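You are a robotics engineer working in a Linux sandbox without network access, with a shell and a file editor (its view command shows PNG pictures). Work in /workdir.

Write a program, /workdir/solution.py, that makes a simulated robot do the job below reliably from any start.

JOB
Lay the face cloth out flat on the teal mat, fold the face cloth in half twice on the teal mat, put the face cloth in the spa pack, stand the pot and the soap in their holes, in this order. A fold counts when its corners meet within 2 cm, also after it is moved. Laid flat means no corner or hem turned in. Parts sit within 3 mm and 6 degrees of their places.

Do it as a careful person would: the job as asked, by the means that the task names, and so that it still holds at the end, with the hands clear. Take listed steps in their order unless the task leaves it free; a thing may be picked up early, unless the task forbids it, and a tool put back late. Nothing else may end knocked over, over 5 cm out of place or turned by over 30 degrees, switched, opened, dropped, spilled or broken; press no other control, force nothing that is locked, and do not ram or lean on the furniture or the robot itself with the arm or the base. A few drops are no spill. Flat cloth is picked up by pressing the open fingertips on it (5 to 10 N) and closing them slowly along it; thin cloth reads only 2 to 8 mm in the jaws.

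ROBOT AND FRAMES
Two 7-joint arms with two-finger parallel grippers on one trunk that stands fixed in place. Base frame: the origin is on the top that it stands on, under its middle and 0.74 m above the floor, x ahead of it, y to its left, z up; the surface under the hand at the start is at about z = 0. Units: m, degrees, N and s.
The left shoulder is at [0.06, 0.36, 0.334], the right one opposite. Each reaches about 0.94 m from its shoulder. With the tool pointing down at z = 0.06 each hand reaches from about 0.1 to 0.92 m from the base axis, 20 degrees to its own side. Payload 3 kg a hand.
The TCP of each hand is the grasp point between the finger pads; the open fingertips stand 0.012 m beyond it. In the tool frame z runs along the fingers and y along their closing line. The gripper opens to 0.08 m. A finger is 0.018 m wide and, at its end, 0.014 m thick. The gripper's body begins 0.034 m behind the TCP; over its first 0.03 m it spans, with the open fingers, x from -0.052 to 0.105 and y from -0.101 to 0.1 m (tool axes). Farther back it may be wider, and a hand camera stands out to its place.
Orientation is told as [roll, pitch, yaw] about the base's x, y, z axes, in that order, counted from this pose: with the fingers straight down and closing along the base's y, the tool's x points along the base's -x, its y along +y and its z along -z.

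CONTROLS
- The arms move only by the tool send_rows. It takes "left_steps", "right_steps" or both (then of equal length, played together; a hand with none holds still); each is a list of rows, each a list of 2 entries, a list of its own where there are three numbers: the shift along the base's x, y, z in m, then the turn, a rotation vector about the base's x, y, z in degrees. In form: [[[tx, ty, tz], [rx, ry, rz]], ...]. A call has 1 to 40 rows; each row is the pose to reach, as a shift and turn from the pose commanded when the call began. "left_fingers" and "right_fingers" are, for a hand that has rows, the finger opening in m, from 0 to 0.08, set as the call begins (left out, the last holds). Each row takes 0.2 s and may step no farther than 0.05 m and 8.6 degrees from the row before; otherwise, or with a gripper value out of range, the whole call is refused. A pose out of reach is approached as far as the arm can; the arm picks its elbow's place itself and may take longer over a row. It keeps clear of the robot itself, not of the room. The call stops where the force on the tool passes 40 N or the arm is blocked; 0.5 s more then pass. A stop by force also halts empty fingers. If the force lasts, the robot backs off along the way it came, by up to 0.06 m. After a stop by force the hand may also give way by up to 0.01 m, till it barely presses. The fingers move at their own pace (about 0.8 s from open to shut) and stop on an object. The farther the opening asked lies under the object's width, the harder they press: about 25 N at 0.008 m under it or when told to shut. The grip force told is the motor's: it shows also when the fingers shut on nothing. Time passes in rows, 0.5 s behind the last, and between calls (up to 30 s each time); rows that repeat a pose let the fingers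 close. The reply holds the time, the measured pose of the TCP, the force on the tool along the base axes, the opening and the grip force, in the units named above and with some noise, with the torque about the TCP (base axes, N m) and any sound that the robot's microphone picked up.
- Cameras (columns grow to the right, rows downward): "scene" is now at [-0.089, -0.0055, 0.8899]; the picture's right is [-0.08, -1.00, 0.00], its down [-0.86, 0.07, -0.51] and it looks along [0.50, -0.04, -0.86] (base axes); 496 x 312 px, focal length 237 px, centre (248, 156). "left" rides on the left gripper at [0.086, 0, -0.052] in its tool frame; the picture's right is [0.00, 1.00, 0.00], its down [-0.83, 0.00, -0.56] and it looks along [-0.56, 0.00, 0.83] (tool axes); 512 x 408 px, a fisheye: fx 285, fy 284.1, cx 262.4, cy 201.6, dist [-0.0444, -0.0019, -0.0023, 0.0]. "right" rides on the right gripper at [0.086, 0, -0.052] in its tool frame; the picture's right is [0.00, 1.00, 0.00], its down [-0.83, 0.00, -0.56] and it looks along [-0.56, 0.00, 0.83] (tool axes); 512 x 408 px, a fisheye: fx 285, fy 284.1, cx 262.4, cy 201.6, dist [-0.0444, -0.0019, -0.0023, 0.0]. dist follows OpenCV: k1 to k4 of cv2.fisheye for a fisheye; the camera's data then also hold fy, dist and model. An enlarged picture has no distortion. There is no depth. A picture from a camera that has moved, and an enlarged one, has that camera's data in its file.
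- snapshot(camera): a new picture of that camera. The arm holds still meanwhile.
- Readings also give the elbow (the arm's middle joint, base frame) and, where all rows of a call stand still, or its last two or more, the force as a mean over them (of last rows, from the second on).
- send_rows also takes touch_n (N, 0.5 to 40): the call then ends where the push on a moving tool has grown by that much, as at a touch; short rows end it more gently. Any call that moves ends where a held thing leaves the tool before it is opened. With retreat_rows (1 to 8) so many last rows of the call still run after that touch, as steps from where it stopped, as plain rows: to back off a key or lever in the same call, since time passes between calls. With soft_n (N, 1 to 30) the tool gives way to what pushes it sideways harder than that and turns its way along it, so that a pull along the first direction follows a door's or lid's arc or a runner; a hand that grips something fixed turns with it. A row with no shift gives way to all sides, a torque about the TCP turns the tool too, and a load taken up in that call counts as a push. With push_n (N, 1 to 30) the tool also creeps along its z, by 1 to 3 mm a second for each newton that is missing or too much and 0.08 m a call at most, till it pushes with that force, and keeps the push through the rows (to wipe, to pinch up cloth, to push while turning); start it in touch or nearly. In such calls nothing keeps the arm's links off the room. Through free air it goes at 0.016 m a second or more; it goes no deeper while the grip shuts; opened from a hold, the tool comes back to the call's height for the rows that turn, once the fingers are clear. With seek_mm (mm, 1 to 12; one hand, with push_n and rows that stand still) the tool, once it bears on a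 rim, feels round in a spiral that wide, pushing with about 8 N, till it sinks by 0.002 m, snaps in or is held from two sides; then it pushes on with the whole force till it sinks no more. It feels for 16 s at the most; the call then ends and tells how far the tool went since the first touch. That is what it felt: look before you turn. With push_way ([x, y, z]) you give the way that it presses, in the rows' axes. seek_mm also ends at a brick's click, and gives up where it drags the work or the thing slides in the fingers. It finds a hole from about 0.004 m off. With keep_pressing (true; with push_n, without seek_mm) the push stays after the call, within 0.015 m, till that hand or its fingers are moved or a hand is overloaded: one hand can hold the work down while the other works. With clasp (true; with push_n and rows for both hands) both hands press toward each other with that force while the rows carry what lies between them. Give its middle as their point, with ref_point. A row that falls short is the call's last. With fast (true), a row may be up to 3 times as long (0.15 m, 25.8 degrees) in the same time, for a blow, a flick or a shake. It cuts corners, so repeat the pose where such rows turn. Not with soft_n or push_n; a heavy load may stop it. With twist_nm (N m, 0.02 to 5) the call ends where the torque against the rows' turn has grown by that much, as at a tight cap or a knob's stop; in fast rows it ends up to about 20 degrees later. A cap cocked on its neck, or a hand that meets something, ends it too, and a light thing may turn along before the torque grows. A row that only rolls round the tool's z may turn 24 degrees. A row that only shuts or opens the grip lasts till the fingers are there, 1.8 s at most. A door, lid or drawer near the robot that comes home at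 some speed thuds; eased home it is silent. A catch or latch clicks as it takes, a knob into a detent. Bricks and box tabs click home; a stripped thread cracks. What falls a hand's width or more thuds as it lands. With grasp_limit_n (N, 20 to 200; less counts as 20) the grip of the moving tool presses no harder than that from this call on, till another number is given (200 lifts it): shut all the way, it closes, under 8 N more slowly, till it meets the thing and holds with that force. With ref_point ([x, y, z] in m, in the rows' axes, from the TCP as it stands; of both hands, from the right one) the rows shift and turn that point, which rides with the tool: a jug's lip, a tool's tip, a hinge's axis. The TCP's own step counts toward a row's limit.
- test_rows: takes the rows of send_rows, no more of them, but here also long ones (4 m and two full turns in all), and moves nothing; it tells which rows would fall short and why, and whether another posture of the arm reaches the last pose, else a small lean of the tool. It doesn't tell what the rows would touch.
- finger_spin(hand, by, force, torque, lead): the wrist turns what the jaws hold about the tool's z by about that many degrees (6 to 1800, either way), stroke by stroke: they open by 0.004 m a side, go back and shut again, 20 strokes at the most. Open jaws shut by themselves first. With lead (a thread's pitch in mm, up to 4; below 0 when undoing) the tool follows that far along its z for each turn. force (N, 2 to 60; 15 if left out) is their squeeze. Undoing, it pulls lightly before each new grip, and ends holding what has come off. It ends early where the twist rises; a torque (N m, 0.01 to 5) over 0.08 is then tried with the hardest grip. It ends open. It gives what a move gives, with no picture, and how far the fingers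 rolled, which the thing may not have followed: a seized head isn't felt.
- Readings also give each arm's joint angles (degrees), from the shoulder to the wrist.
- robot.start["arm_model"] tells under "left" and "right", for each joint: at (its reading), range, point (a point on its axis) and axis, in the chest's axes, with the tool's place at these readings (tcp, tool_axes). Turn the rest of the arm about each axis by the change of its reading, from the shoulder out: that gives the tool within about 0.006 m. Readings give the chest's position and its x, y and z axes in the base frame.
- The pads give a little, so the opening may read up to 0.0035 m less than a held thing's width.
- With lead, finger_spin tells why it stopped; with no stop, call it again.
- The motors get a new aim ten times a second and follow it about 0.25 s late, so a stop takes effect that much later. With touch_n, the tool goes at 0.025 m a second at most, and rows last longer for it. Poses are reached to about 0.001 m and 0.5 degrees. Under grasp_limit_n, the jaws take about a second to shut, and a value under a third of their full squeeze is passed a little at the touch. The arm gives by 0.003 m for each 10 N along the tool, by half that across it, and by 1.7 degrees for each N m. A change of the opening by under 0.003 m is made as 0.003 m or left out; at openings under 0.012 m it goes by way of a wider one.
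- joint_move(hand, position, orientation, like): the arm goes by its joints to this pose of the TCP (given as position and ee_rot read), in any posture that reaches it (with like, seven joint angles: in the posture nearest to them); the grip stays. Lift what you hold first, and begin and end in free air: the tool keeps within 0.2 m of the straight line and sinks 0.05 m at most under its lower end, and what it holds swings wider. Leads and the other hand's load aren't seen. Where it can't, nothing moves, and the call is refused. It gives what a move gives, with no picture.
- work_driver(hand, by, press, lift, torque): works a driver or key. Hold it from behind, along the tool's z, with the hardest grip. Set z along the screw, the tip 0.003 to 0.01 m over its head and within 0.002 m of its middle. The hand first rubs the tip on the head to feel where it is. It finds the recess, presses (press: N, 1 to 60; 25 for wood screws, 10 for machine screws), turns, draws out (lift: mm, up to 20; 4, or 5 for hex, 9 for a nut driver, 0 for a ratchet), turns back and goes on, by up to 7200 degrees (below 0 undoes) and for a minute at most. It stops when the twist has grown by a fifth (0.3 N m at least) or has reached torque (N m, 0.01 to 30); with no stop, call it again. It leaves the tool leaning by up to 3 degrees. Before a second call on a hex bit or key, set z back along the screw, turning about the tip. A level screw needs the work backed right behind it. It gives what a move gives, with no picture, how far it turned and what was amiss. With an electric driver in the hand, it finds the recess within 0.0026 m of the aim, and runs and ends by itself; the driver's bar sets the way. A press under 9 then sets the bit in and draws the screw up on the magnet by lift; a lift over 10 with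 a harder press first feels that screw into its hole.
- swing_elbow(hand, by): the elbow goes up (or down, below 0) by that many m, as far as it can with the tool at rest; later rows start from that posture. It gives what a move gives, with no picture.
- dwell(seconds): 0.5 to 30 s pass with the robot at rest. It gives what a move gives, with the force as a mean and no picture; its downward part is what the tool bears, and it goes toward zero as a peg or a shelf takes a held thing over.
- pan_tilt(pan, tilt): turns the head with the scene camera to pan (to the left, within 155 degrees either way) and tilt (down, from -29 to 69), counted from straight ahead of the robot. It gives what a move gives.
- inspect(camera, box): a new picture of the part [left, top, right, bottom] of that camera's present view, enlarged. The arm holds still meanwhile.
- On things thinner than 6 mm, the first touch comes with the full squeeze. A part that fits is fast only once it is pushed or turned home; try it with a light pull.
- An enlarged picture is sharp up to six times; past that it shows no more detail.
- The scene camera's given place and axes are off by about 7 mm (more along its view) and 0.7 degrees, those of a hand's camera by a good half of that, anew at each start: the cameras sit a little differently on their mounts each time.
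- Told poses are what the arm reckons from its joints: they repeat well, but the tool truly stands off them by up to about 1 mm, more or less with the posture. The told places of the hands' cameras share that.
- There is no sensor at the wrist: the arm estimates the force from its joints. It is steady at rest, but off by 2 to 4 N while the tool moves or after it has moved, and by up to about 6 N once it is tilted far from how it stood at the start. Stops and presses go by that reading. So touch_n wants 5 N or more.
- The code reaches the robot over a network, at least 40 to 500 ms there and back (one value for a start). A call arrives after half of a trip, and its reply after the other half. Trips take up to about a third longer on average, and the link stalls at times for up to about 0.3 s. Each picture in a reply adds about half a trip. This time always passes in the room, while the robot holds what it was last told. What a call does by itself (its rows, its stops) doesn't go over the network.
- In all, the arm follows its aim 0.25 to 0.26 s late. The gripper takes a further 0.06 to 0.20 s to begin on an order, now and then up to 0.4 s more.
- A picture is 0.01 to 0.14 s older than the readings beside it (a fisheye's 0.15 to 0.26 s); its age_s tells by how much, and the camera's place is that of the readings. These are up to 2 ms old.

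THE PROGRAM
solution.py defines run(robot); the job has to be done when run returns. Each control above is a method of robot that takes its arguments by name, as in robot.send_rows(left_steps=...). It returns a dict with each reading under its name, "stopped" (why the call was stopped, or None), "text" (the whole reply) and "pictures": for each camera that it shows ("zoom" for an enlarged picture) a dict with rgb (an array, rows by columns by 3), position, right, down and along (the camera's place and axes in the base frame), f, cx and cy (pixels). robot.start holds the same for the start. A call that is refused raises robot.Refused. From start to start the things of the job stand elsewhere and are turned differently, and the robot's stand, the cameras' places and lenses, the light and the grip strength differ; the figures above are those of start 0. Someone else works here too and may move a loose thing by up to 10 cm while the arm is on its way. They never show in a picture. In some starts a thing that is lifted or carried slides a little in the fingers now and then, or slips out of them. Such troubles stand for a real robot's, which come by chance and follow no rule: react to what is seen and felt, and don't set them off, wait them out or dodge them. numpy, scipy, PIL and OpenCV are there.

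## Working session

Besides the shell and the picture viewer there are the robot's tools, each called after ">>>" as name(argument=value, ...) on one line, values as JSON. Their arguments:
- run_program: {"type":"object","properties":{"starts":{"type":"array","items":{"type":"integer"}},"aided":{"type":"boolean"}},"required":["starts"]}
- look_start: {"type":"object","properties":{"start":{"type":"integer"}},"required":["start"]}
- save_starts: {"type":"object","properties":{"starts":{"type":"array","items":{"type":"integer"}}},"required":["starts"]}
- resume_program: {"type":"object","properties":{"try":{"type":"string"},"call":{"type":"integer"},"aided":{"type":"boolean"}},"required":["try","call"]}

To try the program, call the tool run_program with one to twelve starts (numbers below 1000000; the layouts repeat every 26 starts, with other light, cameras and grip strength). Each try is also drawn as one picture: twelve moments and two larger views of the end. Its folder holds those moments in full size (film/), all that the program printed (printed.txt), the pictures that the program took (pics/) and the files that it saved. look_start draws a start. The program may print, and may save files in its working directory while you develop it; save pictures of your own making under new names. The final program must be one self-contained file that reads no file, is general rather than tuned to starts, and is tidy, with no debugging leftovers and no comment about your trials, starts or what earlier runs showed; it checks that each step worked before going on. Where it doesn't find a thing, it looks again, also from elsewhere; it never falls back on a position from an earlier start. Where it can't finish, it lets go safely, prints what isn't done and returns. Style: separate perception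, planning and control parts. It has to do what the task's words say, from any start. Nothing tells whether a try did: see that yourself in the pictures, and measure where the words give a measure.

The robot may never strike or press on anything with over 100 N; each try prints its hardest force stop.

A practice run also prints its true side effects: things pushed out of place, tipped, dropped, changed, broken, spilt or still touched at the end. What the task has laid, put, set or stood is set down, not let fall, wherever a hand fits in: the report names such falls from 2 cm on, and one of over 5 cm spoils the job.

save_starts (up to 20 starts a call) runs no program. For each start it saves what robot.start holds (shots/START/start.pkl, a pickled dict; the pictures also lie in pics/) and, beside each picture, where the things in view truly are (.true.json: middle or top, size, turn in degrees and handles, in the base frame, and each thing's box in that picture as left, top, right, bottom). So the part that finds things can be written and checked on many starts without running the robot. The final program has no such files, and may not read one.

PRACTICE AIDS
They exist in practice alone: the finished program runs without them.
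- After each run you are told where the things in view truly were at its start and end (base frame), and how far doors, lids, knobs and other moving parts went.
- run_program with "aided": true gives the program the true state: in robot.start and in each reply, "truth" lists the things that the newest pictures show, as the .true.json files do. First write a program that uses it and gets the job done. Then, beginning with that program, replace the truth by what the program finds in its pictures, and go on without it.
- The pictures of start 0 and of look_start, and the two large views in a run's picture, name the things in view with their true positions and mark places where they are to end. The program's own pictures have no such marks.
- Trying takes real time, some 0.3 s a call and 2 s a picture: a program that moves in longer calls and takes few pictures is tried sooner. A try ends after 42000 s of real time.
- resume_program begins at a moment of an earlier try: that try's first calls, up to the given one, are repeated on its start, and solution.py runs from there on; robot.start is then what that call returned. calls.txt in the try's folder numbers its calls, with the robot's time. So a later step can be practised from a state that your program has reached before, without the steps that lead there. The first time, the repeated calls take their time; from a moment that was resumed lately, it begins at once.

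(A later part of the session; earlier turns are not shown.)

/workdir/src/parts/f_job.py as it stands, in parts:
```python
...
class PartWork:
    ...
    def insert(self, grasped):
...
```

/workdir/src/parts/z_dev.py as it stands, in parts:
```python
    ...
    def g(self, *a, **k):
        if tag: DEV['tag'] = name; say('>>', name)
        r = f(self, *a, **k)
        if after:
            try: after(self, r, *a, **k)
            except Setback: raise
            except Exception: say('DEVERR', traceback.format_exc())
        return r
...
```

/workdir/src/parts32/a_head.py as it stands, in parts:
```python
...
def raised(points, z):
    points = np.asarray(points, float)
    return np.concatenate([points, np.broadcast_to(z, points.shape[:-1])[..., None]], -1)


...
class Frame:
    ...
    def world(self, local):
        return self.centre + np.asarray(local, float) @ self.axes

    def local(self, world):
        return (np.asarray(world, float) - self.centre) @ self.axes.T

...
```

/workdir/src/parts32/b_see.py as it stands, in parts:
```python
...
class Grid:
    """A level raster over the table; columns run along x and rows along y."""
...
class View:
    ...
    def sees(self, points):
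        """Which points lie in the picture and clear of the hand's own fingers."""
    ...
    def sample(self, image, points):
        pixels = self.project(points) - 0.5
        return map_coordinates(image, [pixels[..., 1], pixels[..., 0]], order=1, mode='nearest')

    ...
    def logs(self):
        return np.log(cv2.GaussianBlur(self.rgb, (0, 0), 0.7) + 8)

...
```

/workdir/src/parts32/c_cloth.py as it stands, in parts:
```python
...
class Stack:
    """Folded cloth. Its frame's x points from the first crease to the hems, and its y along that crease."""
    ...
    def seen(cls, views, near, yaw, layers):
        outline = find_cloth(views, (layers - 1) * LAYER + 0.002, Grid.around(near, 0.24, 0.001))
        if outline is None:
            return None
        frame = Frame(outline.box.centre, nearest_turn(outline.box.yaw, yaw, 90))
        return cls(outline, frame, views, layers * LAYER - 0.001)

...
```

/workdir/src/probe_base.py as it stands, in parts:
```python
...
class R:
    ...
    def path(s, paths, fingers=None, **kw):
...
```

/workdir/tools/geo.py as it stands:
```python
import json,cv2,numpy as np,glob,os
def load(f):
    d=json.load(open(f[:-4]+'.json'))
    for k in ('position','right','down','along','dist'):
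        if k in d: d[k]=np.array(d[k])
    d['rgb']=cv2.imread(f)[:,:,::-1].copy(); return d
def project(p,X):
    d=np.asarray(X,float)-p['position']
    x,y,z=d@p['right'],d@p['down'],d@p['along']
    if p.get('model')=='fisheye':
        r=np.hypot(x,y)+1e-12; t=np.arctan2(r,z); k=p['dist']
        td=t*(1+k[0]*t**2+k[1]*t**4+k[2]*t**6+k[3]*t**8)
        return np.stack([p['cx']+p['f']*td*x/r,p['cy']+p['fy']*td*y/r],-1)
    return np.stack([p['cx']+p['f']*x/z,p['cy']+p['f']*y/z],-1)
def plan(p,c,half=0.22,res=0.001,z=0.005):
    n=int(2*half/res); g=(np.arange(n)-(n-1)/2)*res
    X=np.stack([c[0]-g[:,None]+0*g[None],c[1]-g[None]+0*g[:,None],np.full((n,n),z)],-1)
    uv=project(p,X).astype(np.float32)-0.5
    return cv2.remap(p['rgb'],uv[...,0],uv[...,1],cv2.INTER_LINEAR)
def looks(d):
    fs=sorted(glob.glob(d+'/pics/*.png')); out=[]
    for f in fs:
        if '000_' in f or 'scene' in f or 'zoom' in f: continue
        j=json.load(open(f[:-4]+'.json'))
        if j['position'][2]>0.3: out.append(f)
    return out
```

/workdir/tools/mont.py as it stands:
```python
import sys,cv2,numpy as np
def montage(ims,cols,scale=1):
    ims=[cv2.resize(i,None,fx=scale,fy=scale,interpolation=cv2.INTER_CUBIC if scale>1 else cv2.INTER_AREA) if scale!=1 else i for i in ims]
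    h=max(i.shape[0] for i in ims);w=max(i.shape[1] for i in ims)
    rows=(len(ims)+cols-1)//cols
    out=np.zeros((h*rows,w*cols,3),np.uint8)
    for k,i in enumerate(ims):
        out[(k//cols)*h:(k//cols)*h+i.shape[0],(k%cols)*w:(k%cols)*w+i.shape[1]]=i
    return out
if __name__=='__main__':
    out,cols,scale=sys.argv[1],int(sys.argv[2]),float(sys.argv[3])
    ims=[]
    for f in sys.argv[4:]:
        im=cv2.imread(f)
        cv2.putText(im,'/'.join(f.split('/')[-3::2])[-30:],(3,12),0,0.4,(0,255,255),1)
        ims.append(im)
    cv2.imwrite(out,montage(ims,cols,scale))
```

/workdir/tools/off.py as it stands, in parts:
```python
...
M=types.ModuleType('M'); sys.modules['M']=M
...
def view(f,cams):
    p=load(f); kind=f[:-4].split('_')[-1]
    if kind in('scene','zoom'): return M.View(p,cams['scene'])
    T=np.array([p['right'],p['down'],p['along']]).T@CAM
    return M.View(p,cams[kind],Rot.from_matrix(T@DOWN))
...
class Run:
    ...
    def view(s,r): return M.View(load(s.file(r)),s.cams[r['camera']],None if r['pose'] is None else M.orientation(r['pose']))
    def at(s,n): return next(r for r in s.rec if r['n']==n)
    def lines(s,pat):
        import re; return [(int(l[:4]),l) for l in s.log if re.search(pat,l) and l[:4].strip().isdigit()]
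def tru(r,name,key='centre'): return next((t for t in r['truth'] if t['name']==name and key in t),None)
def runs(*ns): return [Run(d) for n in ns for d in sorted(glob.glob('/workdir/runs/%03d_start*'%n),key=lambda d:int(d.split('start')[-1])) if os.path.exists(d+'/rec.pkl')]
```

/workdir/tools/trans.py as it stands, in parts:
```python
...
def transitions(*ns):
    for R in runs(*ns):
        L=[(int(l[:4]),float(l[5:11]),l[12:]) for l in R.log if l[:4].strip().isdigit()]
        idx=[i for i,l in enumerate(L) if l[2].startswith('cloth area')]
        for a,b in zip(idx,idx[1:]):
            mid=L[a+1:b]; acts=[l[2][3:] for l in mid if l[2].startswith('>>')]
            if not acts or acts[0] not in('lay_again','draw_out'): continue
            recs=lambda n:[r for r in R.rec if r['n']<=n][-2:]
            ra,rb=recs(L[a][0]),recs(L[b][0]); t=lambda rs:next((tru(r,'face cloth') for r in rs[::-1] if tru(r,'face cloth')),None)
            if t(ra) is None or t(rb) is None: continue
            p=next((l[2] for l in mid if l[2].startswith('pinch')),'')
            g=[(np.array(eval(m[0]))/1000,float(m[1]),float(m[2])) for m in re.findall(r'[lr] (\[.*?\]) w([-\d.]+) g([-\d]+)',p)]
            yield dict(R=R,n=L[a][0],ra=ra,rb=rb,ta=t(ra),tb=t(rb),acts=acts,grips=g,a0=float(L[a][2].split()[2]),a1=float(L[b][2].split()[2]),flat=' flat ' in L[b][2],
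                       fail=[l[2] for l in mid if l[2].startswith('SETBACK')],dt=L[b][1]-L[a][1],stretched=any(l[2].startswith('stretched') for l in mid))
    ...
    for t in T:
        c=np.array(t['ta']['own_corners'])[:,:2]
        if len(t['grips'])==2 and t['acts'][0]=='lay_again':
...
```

View /workdir/view/m.png

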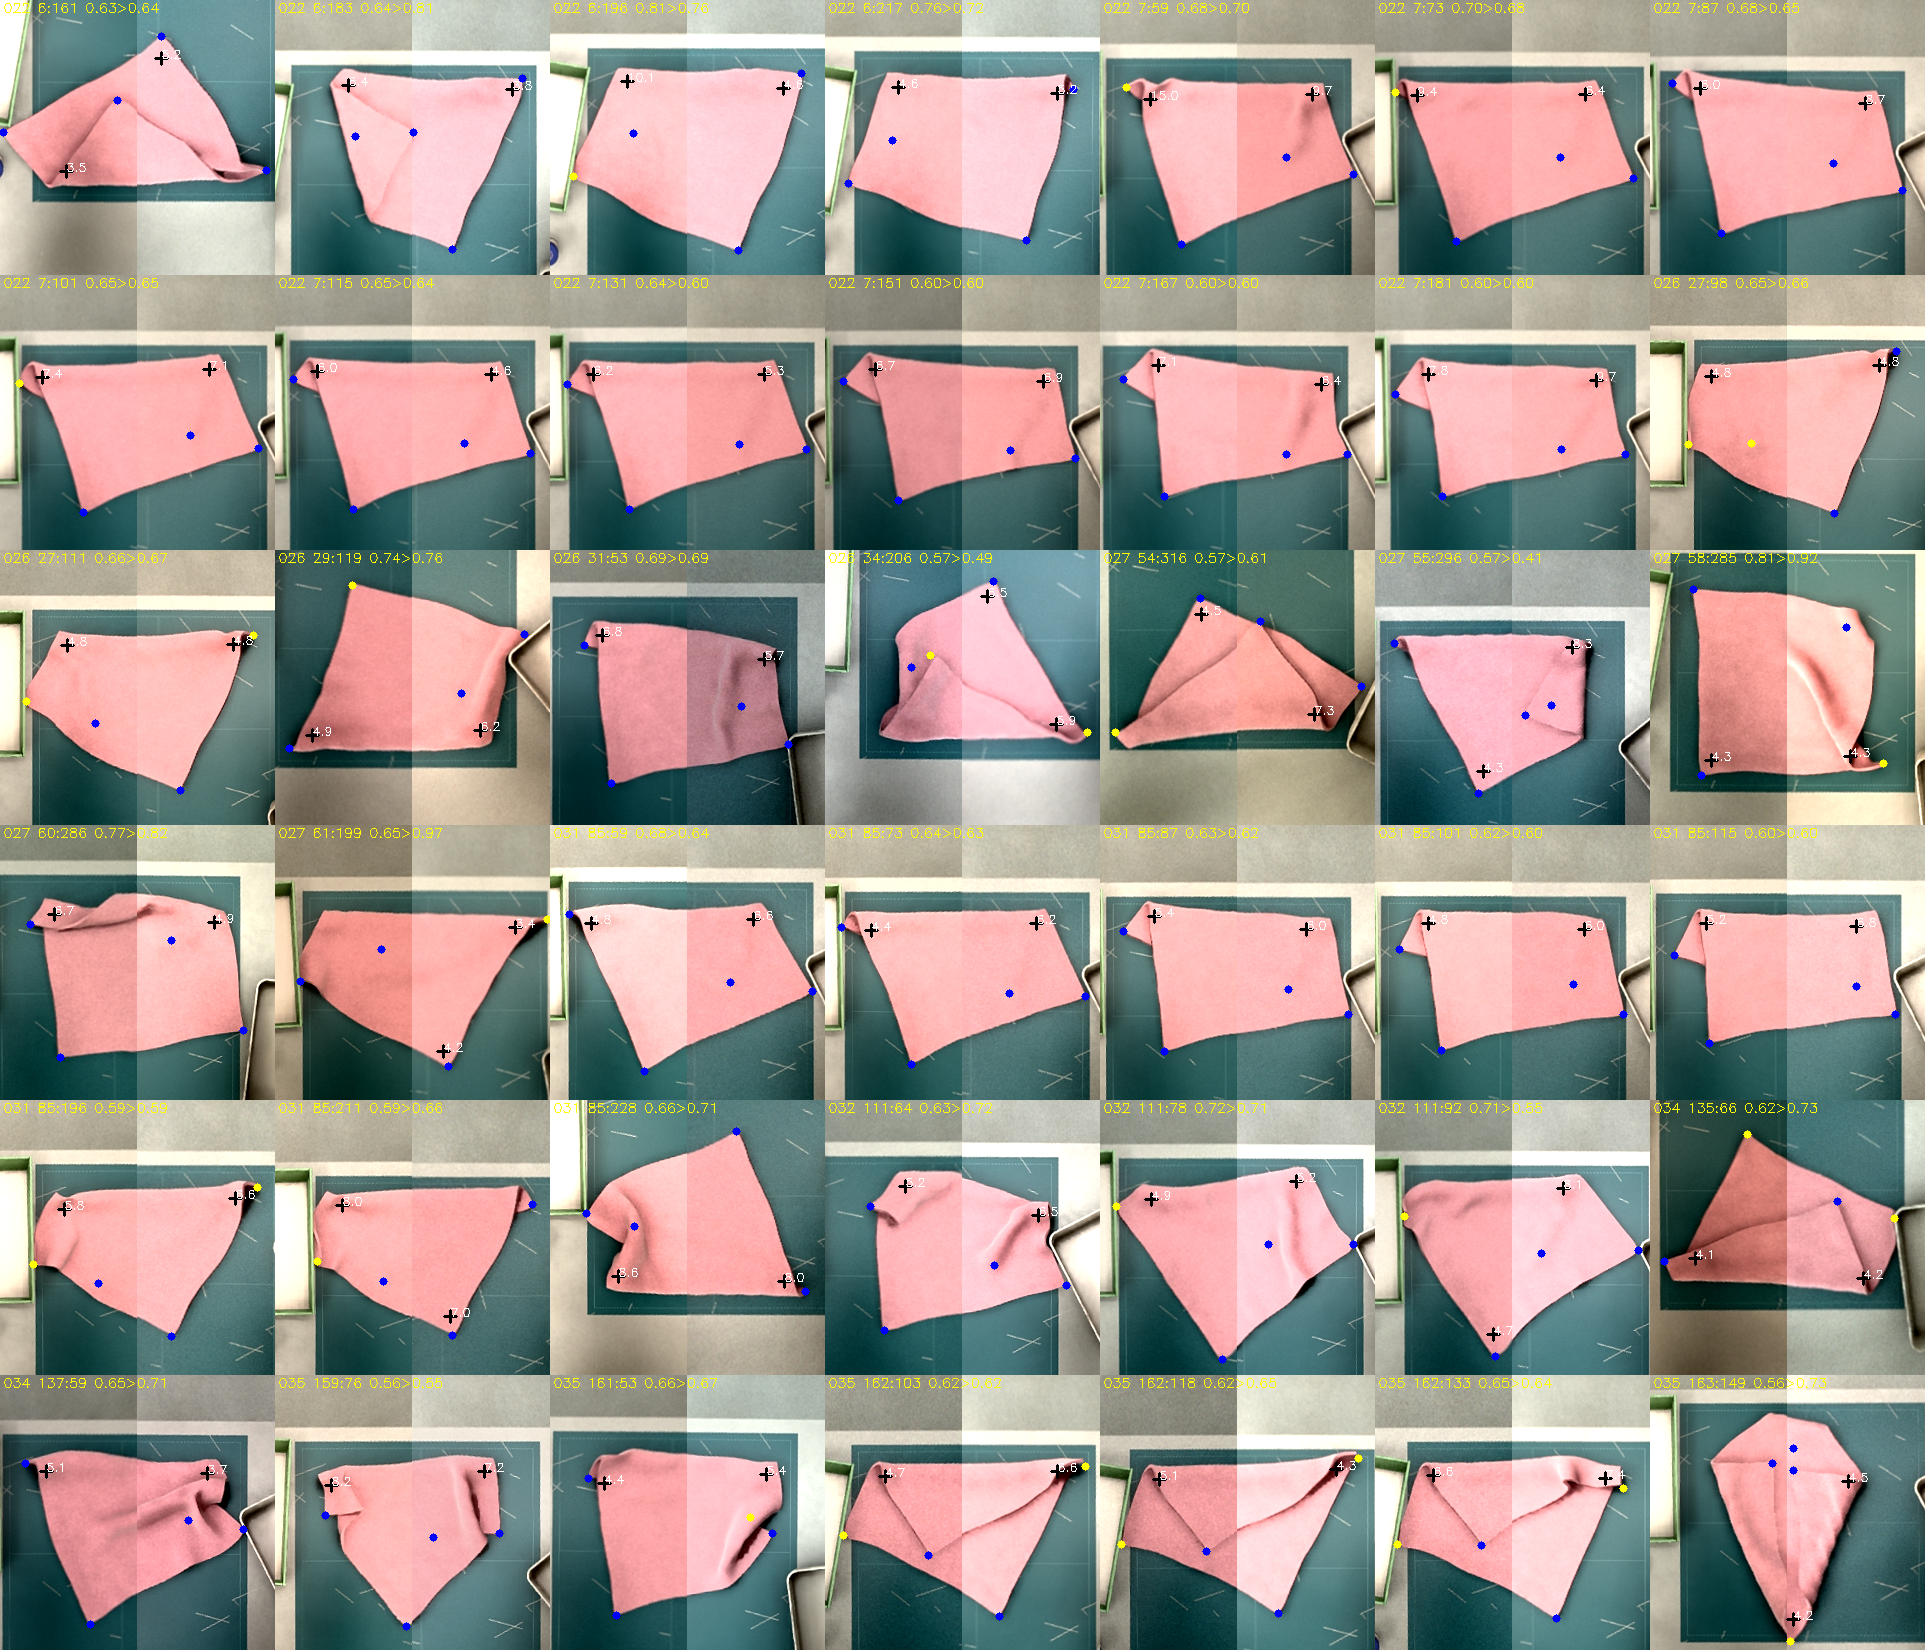

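```bash
cd /workdir; cat > /tmp/w.py <<'EOF'
import sys; sys.path.insert(0,'/workdir/tools')
from trans import *
T=list(transitions(22,26,27,28,29,30,31,32,34,35))
for t in T:
    if t['fail']: print(t['R'].d[-12:],t['n'],t['acts'],[(g[1],g[2]) for g in t['grips']],[f[8:70] for f in t['fail']],t['a0'],t['a1'])
import collections
G=collections.defaultdict(list)
for t in T:
    if len(t['grips'])==2: G[min(int(min(g[2] for g in t['grips'])//3),6)].append(any('hold' in f or 'left the' in f for f in t['fail']))
for k in sorted(G): print(k*3,len(G[k]),np.mean(G[k]).round(2))
EOF
python3 /tmp/w.py; sed -n '/^ 116/,/^ 133/p' runs/035_start159/log.txt | cut -c1-150; sed -n 120,135p runs/035_start159/calls.txt | cut -c1-250; python3 /tmp/v.py 0.3 0.55
```

```text
s/022_start0 133 ['lay_again', 'draw_out', 'drape'] [(6.2, 17.0)] ['a pose is out of reach'] 0.261 0.259
s/022_start1 181 ['lay_again', 'drape'] [(3.2, 20.0), (3.8, 26.0)] ['a pose is out of reach'] 0.963 0.473
s/022_start1 215 ['lay_again', 'drape'] [(3.8, 26.0), (6.4, 4.0)] ['the fingers lost their hold'] 0.742 0.3
s/022_start3 176 ['lay_again', 'drape'] [(8.0, 4.0), (6.1, 6.0)] ['a pose is out of reach'] 0.333 0.402
s/022_start4 208 ['lay_again', 'drape'] [(7.3, 4.0), (7.6, 20.0)] ['the fingers lost their hold'] 0.825 0.413
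s/022_start5 296 ['lay_again', 'drape'] [(4.6, 20.0), (5.9, 5.0)] ['the fingers lost their hold'] 0.932 0.421
s/022_start9 193 ['lay_again'] [] ['the fingers caught too little of the cloth'] 0.35 0.347
/022_start10 140 ['lay_again', 'drape'] [(4.8, 28.0), (5.8, 6.0)] ['a pose is out of reach'] 0.32 0.322
/026_start26 127 ['lay_again', 'draw_out', 'drape'] [(5.4, 19.0)] ['a pose is out of reach'] 0.266 0.187
/026_start26 139 ['lay_again', 'draw_out', 'drape'] [(10.9, 31.0)] ['a pose is out of reach'] 0.187 0.259
/026_start26 238 ['lay_again', 'draw_out', 'drape'] [(3.4, 11.0)] ['a pose is out of reach'] 0.25 0.265
/026_start26 260 ['lay_again', 'draw_out', 'drape'] [(4.1, 27.0)] ['a pose is out of reach'] 0.265 0.336
/026_start27 65 ['lay_again', 'drape'] [(5.5, 8.0), (6.2, 25.0)] ['the fingers lost their hold'] 0.586 0.364
/026_start27 257 ['lay_again', 'unwind', 'drape'] [] ['a pose is out of reach', 'a pose is out of reach', 'a pose is out of reach'] 0.412 0.315
/026_start27 281 ['lay_again', 'drape'] [(3.4, 6.0), (4.3, 33.0)] ['stopped in row 3 (left hand): the held thing left the tool; th'] 0.315 0.369
/026_start27 312 ['lay_again', 'drape'] [(5.5, 6.0), (4.2, 38.0)] ['the fingers lost their hold'] 0.567 0.511
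/026_start28 204 ['lay_again'] [] ['the fingers caught too little of the cloth'] 0.3 0.323
/026_start29 69 ['lay_again', 'drape'] [(6.2, 6.0), (6.5, 23.0)] ['the fingers lost their hold'] 0.508 0.404
/026_start29 86 ['lay_again', 'unwind', 'unwind', 'unwind', 'unwind'] [] ['a pose is out of reach', 'a pose is out of reach', 'a pose is out of reach'] 0.404 0.405
/026_start29 135 ['lay_again', 'drape'] [(6.5, 6.0), (3.8, 36.0)] ['the fingers lost their hold'] 0.755 0.409
/026_start34 206 ['lay_again', 'drape'] [(6.5, 5.0), (5.9, 6.0)] ['the fingers lost their hold'] 0.567 0.491
/027_start55 296 ['lay_again', 'drape'] [(4.3, 17.0), (8.3, 6.0)] ['stopped in row 4 (right hand): the held thing left the tool; t'] 0.571 0.405
/027_start57 179 ['lay_again', 'drape'] [(3.4, 29.0), (5.2, 6.0)] ['the fingers lost their hold'] 0.748 0.248
/027_start59 59 ['lay_again', 'drape'] [(6.1, 25.0), (5.6, 6.0)] ['the fingers lost their hold'] 0.614 0.327
/027_start59 91 ['draw_out', 'drape'] [(3.5, 7.0)] ['stopped in row 3 (left hand): the held thing left the tool; th'] 0.532 0.552
/027_start64 213 ['lay_again', 'draw_out'] [] ['something hard is under the fingers'] 0.188 0.196
/027_start64 315 ['lay_again', 'drape'] [(4.3, 27.0), (2.7, 3.0)] ['stopped in row 3 (right hand): the held thing left the tool; t'] 0.582 0.305
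/027_start64 345 ['lay_again', 'drape'] [(5.9, 5.0), (7.0, 8.0)] ['the fingers lost their hold'] 0.34 0.373
/031_start78 165 ['lay_again', 'drape'] [(3.8, 30.0), (7.4, 4.0)] ['stopped in row 3 (right hand): the held thing left the tool; t'] 0.354 0.356
/031_start81 196 ['lay_again', 'draw_out'] [] ['something hard is under the fingers'] 0.17 0.181
/031_start81 209 ['lay_again', 'draw_out'] [] ['something hard is under the fingers'] 0.181 0.185
/031_start81 222 ['draw_out'] [] ['something hard is under the fingers'] 0.185 0.187
/031_start82 234 ['lay_again', 'drape'] [(6.7, 6.0), (7.0, 30.0)] ['the fingers lost their hold'] 0.408 0.389
/031_start83 208 ['lay_again'] [] ['the fingers caught too little of the cloth'] 0.798 0.76
/031_start84 202 ['lay_again', 'unwind', 'unwind'] [(8.3, 39.0), (5.0, 25.0)] ['a pose is out of reach'] 0.314 0.377
/031_start85 159 ['lay_again', 'drape'] [(5.8, 4.0), (4.2, 23.0)] ['the fingers lost their hold'] 0.55 0.347
/031_start86 134 ['lay_again'] [] ['the fingers caught too little of the cloth'] 0.496 0.492
/031_start87 216 ['lay_again', 'drape'] [(4.8, 5.0), (4.1, 30.0)] ['the fingers lost their hold'] 0.494 0.425
034_start134 59 ['lay_again', 'drape'] [(5.9, 5.0), (3.4, 31.0)] ['the fingers lost their hold'] 0.734 0.407
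034_start136 52 ['lay_again', 'drape'] [(5.8, 5.0), (6.5, 25.0)] ['the fingers lost their hold'] 0.629 0.434
035_start159 116 ['lay_again', 'drape'] [(6.6, 5.0), (3.8, 27.0)] ['the fingers lost their hold'] 0.44 0.363
035_start163 117 ['lay_again', 'drape'] [(4.5, 23.0), (7.2, 3.0)] ['the fingers lost their hold'] 0.802 0.55
035_start165 102 ['lay_again', 'drape'] [(5.5, 6.0), (5.8, 5.0)] ['the fingers lost their hold', 'the fingers lost their hold'] 0.903 0.279
0 2 0.0
3 67 0.21
6 48 0.19
9 14 0.0
12 21 0.0
15 31 0.0
18 182 0.0
 116  206.4 cloth area 0.440 corners [([646, -48], 64), ([509, 139], 82), ([310, 37], 97)]  TRUE open 0.48 top 38 c0-c3 [137, 76, 2] c1-c2 [127, -138,
 116  206.4 >> lay_again
 124  223.3 gather l [339, 27, 20] w6.7 g5 r [612, -49, 18] w0.0 g21
 130  233.9 gather r [601, -45, 18] w3.8 g27
 130  233.9 pinch l [339, 27, 21] w6.6 g5 r [601, -45, 18] w3.8 g27
 131  238.3 SETBACK the fingers lost their hold
 133  242.6 >> drape
120 214.7 s send_rows
121 215.9 s send_rows
122 221.6 s send_rows
123 222.3 s send_rows
124 223.3 s send_rows
125 225.5 s send_rows
126 227.2 s send_rows
127 228.5 s send_rows
128 230.3 s send_rows
129 231.5 s send_rows
130 233.9 s send_rows
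131 238.3 s send_rows
132 239.5 s send_rows
133 242.6 s send_rows
134 246.2 s send_rows
135 249.4 s send_rows
78
```

View /workdir/view/m.png

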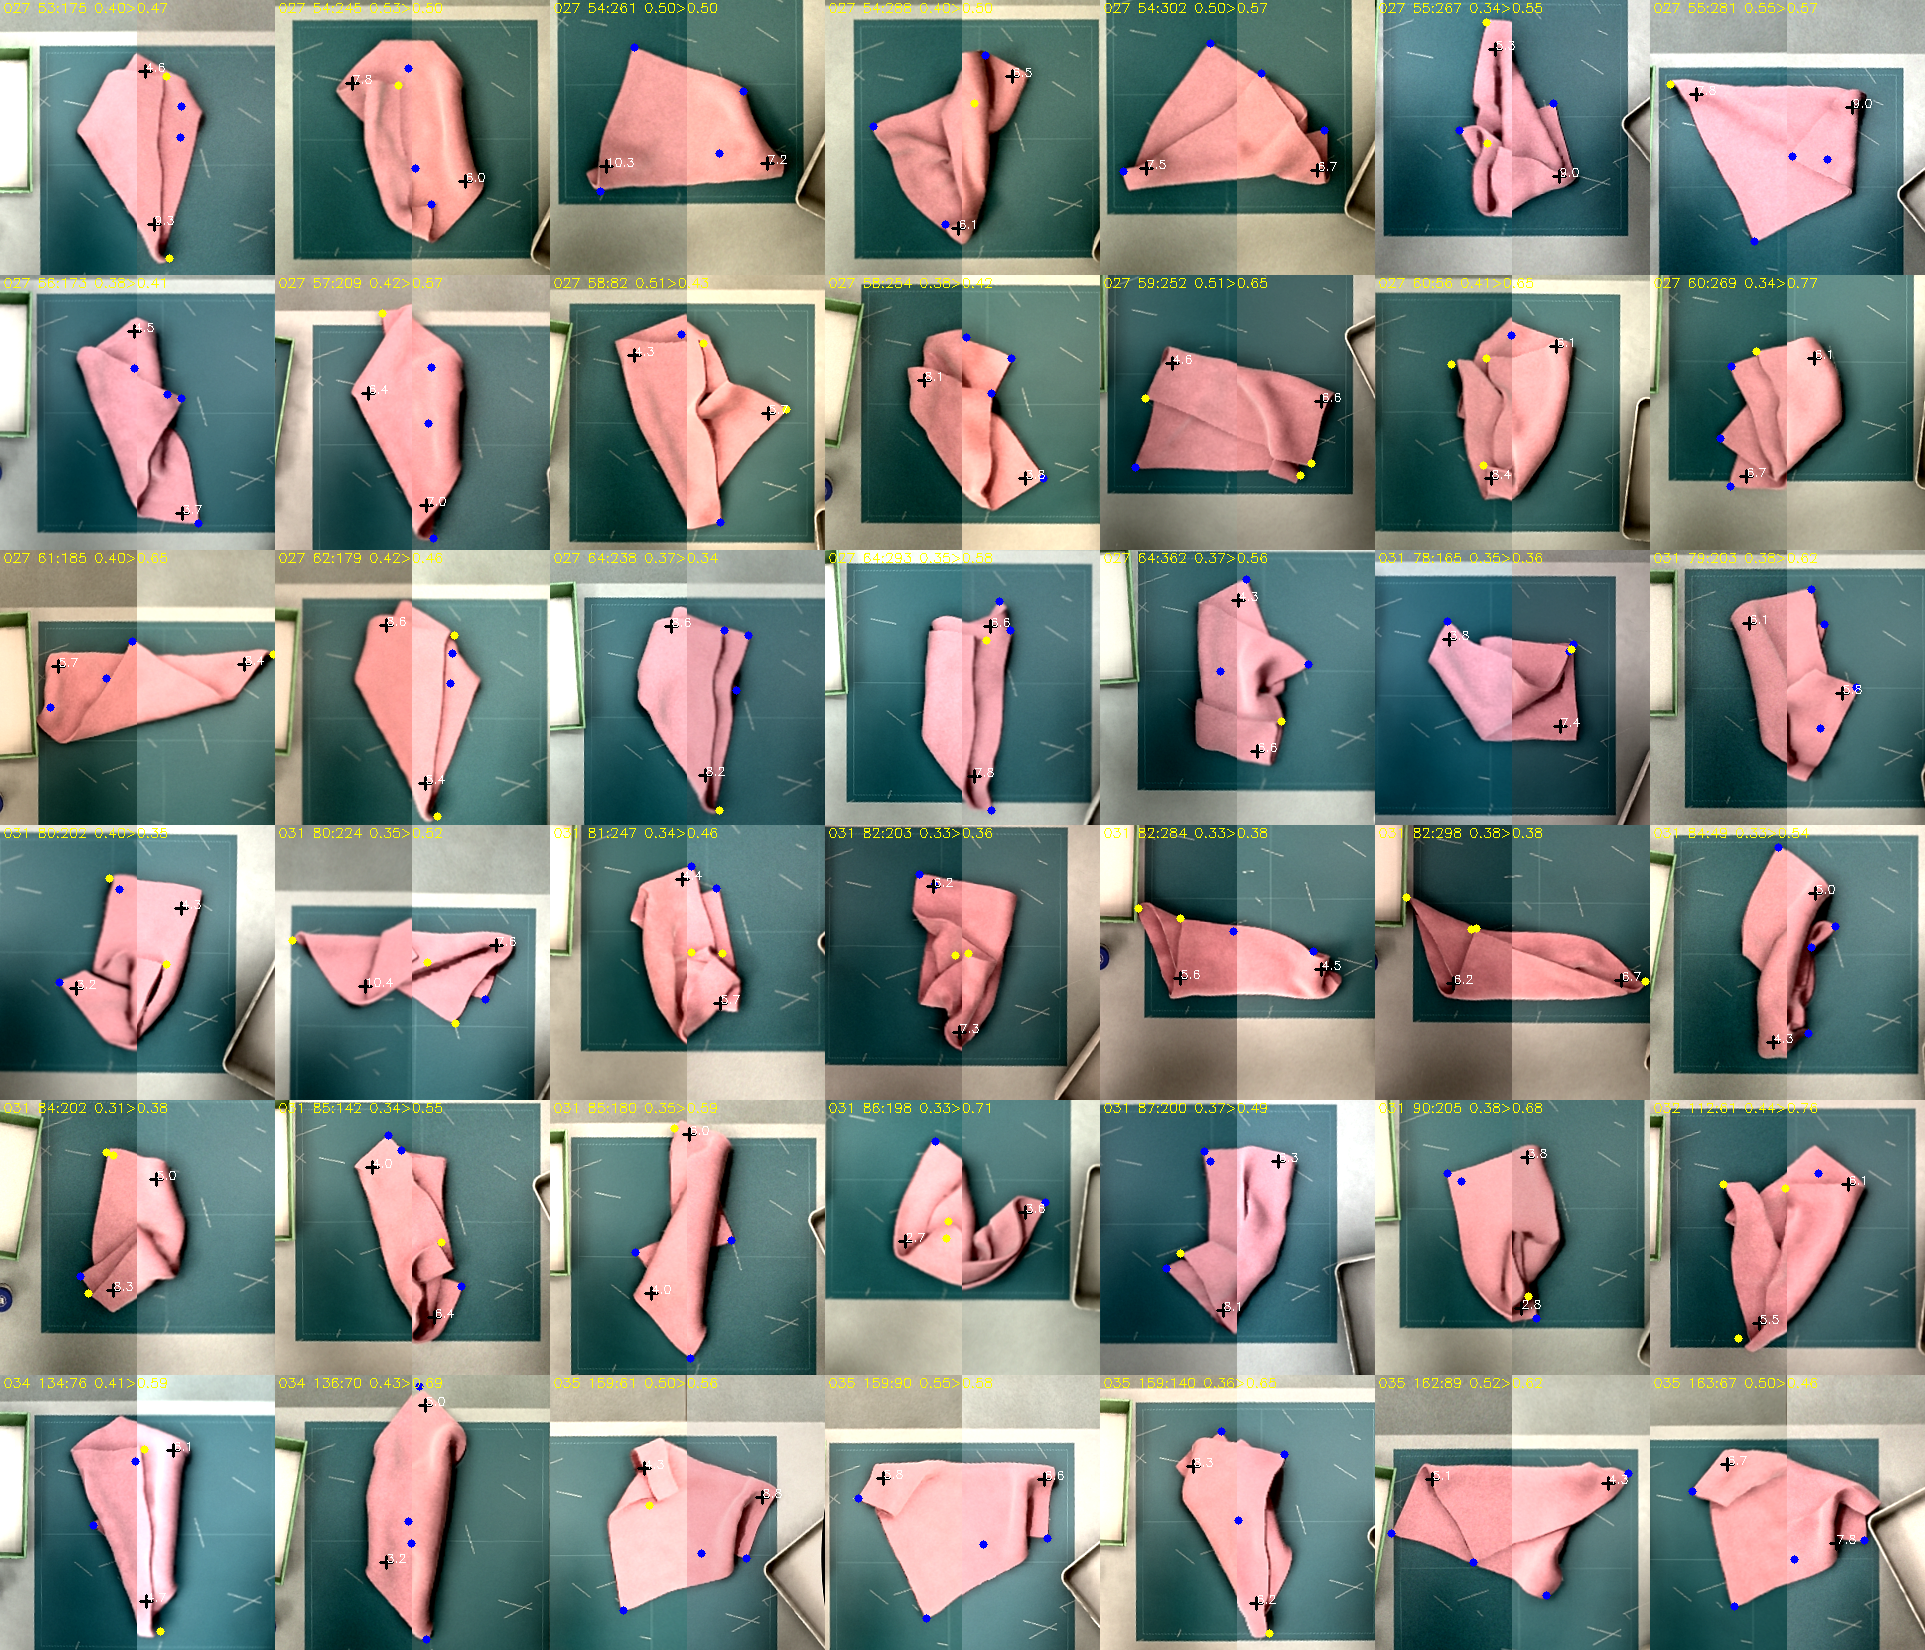

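```bash
cd /workdir; grep -h "carried" runs/03[1245]_start*/log.txt runs/02[67]_start*/log.txt | grep -oE "w[0-9.]+ g[0-9]+" | awk '{g=substr($2,2)+0; if(g<12) c[g]++} END{for(k in c) print k,c[k]}' | sort -n | tr '\n' ';'; echo; sed -n '/^ 102/,/^ 119/p' runs/035_start165/log.txt | cut -c1-150;  sed -n '/^ 117/,/^ 134/p' runs/035_start163/log.txt | cut -c1-150; ls runs/035_start165/film; grep -h "out of reach" -B3 runs/022_start1/log.txt runs/022_start3/log.txt runs/022_start10/log.txt runs/026_start29/log.txt runs/026_start27/log.txt runs/031_start84/log.txt runs/035_start162/log.txt | cut -c1-220
```

```text
4 14;5 23;6 34;7 20;8 17;9 7;10 15;11 20;
 102  202.6 cloth area 0.903 corners [([652, -153], 84), ([652, 136], 104), ([399, 192], 80), ([358, -106], 88)]  TRUE open 0.93 top 21 sides [218, 30
 102  202.6 >> lay_again
 109  218.8 gather l [418, 172, 16] w5.5 g6 r [382, -93, 16] w5.8 g5
 109  218.8 pinch l [418, 172, 16] w5.5 g6 r [382, -93, 16] w5.8 g5
 110  222.5 carried l w4.8 g4 r w5.5 g4
 111  223.5 SETBACK the fingers lost their hold
 113  228.4 >> drape
 114  231.3 SETBACK the fingers lost their hold
 119  238.1 cloth area 0.279 corners [([728, 81], 89), ([604, 81], 112), ([543, -63], 129), ([559, -95], 97)]  TRUE open 0.30 top 61 c0-c3 [-186, -149
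 117  223.8 cloth area 0.802 corners [([670, -152], 80), ([665, 98], 70), ([379, 74], 89), ([425, -223], 81)]  TRUE open 0.83 top 47 sides [297, 254, 
 117  223.8 >> lay_again
 124  240.0 gather l [405, 61, 15] w4.5 g23 r [442, -204, 16] w7.2 g3
 124  240.0 pinch l [405, 61, 15] w4.5 g23 r [442, -204, 16] w7.2 g3
 125  243.5 SETBACK the fingers lost their hold
 127  247.5 >> drape
 128  250.4 carried l w4.2 g23
 134  259.7 cloth area 0.550 corners [([732, -44], 86), ([662, 81], 116), ([485, 98], 133), ([348, -33], 87), ([428, -70], 119)]  TRUE open 0.58 top 4
00_0s.png
01_13s.png
02_30s.png
03_48s.png
04_78s.png
05_95s.png
06_122s.png
07_147s.png
08_186s.png
09_222s.png
10_277s.png
11_328s.png
 181  350.7 >> lay_again
 188  368.4 gather l [367, 90, 16] w3.2 g20 r [636, 97, 17] w3.8 g26
 188  368.4 pinch l [367, 90, 16] w3.2 g20 r [636, 97, 17] w3.8 g26
 189  372.5    TXT send_rows left hand out of reach, approached as far as the arm can: row 14 (row 14: the arm would meet the other arm; short by 0.01 m and 4.0 degrees)
 189  372.5 SETBACK a pose is out of reach
--
 176  404.5 >> lay_again
 183  424.0 gather l [491, 62, 19] w8.0 g4 r [319, -68, 16] w6.1 g6
 183  424.0 pinch l [491, 62, 19] w8.0 g4 r [319, -68, 16] w6.1 g6
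 184  427.9    TXT send_rows right hand out of reach, approached as far as the arm can: row 10 (row 10: the arm would meet the other arm; short by 0.02 m and 5.0 degrees)
 184  427.9 SETBACK a pose is out of reach
--
 342  748.8 pot [302.0, 291.1] 0.0 z1.3 TRUE [303, 291] 84.0 tilt 0 foot 0.0
 345  754.5 hole [579.3, 343.2] 87.5 z0.0  TRUE [579, 343] 87.0 tilt 0 foot 0.0
 346  754.5 >> pick
 350  763.1    TXT send_rows left hand out of reach, approached as far as the arm can: row 3 (row 3: the arm would meet the robot's body; short by 0.016 m and 6.0 degrees)
 350  763.1 SETBACK a pose is out of reach
--
 140  233.5 >> lay_again
 147  247.4 gather l [481, 62, 19] w4.8 g28 r [335, -90, 16] w5.8 g6
 147  247.4 pinch l [481, 62, 19] w4.8 g28 r [335, -90, 16] w5.8 g6
 148  250.5    TXT send_rows right hand out of reach, approached as far as the arm can: row 10 (row 10: the arm would meet the other arm; short by 0.019 m and 5.0 degrees)
 148  250.5 SETBACK a pose is out of reach
--
  86  177.3 cloth area 0.404 corners [([531, -76], 120), ([623, -27], 98), ([622, 7], 99), ([616, 103], 78), ([350, -7], 74)]  TRUE open 0.44 top 42 c0-c3 [-6, 96, -5] c1-c2 [-145, 32, 2]
  86  177.3 >> lay_again
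  87  177.3    TXT test_rows left hand would fall short: row 8 (row 8: the arm would meet the other arm; short by 0.09 m and 32.0 degrees; another posture of the arm reaches the last pose)
  89  181.0    TXT send_rows left hand out of reach, approached as far as the arm can: row 6 (row 6: the arm would meet the other arm; short by 0.014 m and 4.0 degrees)
  89  181.0 SETBACK a pose is out of reach
  89  181.0 >> unwind
  91  185.4 >> unwind
  94  195.4    TXT send_rows left hand out of reach, approached as far as the arm can: row 20 (row 20: the arm would meet the other arm; short by 0.017 m and 0.0 degrees)
  94  195.4 SETBACK a pose is out of reach
  95  196.8    TXT send_rows left hand out of reach, approached as far as the arm can: row 1 (row 1: the arm would meet the other arm; short by 0.016 m and 5.0 degrees)
  95  196.8 SETBACK a pose is out of reach
--
 257  500.4 cloth area 0.412 corners [([471, -109], 75), ([592, -77], 88), ([623, -14], 100), ([556, 108], 87), ([336, -2], 128), ([386, -44], 127)]  TRUE open 0.45 top 56 c0-c3 [82, -132, -9] c1-c2 [58, -198, 0]
 257  500.4 >> lay_again
 265  520.0 gather l [524, 91, 19] w4.3 g23 r [480, -73, 17] w0.0 g23
 268  526.1    TXT send_rows right hand out of reach, approached as far as the arm can: row 1 (row 1: the arm would meet the other arm; short by 0.01 m and 0.0 degrees)
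 269  527.4    TXT send_rows right hand out of reach, approached as far as the arm can: row 2 (row 2: the arm would meet the other arm; short by 0.004 m and 0.0 degrees)
 269  527.4 SETBACK a pose is out of reach
 271  529.5    TXT send_rows right hand out of reach, approached as far as the arm can: row 1 (row 1: the arm would meet the other arm; short by 0.003 m and 0.0 degrees)
 271  529.5 SETBACK a pose is out of reach
 271  529.5 >> unwind
 272  530.6    TXT send_rows right hand out of reach, approached as far as the arm can: row 1 (row 1: the arm would meet the other arm; short by 0.035 m and 0.0 degrees)
 272  530.6 SETBACK a pose is out of reach
--
  33   53.3 gather l [199, -277, 21] w4.0 g39
  33   53.3 pinch l [199, -277, 21] w4.0 g39
  35   58.5 carried l w3.6 g39
  39   66.6    TXT send_rows right hand out of reach, approached as far as the arm can: row 3 (row 3: joint 4 at its end (1 is at the shoulder); short by 0.007 m and 0.0 degrees)
  40   67.5    TXT send_rows right hand out of reach, approached as far as the arm can: row 1 (row 1: joint 4 at its end (1 is at the shoulder); short by 0.01 m and 0.0 degrees)
  40   67.5 SETBACK a pose is out of reach
--
 202  355.1 cloth area 0.314 corners [([589, -10], 113), ([604, 77], 91), ([403, 123], 96), ([349, 79], 110), ([401, -30], 110)]  TRUE open 0.35 top 39 c0-c3 [222, -40, -8] c1-c2 [198, -41, 19]
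 202  355.1 >> lay_again
 203  355.1    TXT test_rows left hand would fall short: row 2 (row 2: the arm would meet the other arm; short by 0.038 m and 14.0 degrees; another posture of the arm reaches the last pose)
 205  360.4    TXT send_rows left hand out of reach, approached as far as the arm can: row 7 (row 7: the arm would meet the other arm; short by 0.019 m and 5.0 degrees)
 205  360.4 SETBACK a pose is out of reach
--
  33   55.2 gather l [199, -277, 20] w4.3 g28
  33   55.2 pinch l [199, -277, 20] w4.3 g28
  35   60.5 carried l w3.9 g28
  40   72.6    TXT send_rows right hand out of reach, approached as far as the arm can: row 3 (row 3: joint 3, 7 at its end (1 is at the shoulder); short by 0.01 m and 0.0 degrees)
  40   72.6 SETBACK a pose is out of reach
  42   74.7    TXT send_rows right hand out of reach, approached as far as the arm can: row 1 (row 1: the arm would meet the other arm; short by 0.016 m and 0.0 degrees)
  42   74.7 SETBACK a pose is out of reach
```

```bash
cd /workdir; cat > /tmp/c.py <<'EOF'
import sys; sys.path.insert(0,'/workdir/tools')
from off import *
from scipy.ndimage import gaussian_gradient_magnitude as ggm
ims=[]
for R in runs(32,34,35):
    for n,l in R.lines(r'stack [45] '):
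        r=R.at(n); z=[x for x in R.rec if x['n']==n+1 and x['control']=='inspect']; t=tru(r,'face cloth')
        if not z or not t: continue
        layers=int(l.split()[3]); 
        if layers==5 and len(sys.argv)<2: continue
        v=R.view(r); c=np.array(t['centre'][:2]); s=M.Stack.seen([v],c,0,layers); q=np.array(t['own_corners'])
        zv=R.view(z[0]); g=M.Grid((-.11,.11),(-.11,.11),0.0005); pts=M.raised(s.frame.world(g.xy),s.top)
        e=ggm(zv.sample(zv.logs[...,1],pts),1.5)*4*zv.sees(pts)
        im=np.dstack([zv.sample(zv.rgb[...,i],pts) for i in (2,1,0)]); im=np.clip((im-40)*1.3,0,255).astype(np.uint8)
        ee=np.clip(e*2500,0,255).astype(np.uint8)
        px=lambda p:tuple(int(x) for x in (s.frame.local(p[:2])-g.xy[0,0])/g.cell)
        for p in q: cv2.circle(im,px(p),4,(0,255,255),-1)
        cv2.putText(im,'%d top %d'%(R.start,t['top_z']*1000),(3,25),0,0.9,(0,255,255),2)
        ims.append(cv2.resize(np.hstack([im,np.dstack([ee]*3)]),None,fx=.43,fy=.43,interpolation=cv2.INTER_AREA))
print(len(ims)); cv2.imwrite('/workdir/view/m.png',montage(ims[:45],5))
EOF
python3 /tmp/c.py
```

```text
60
```

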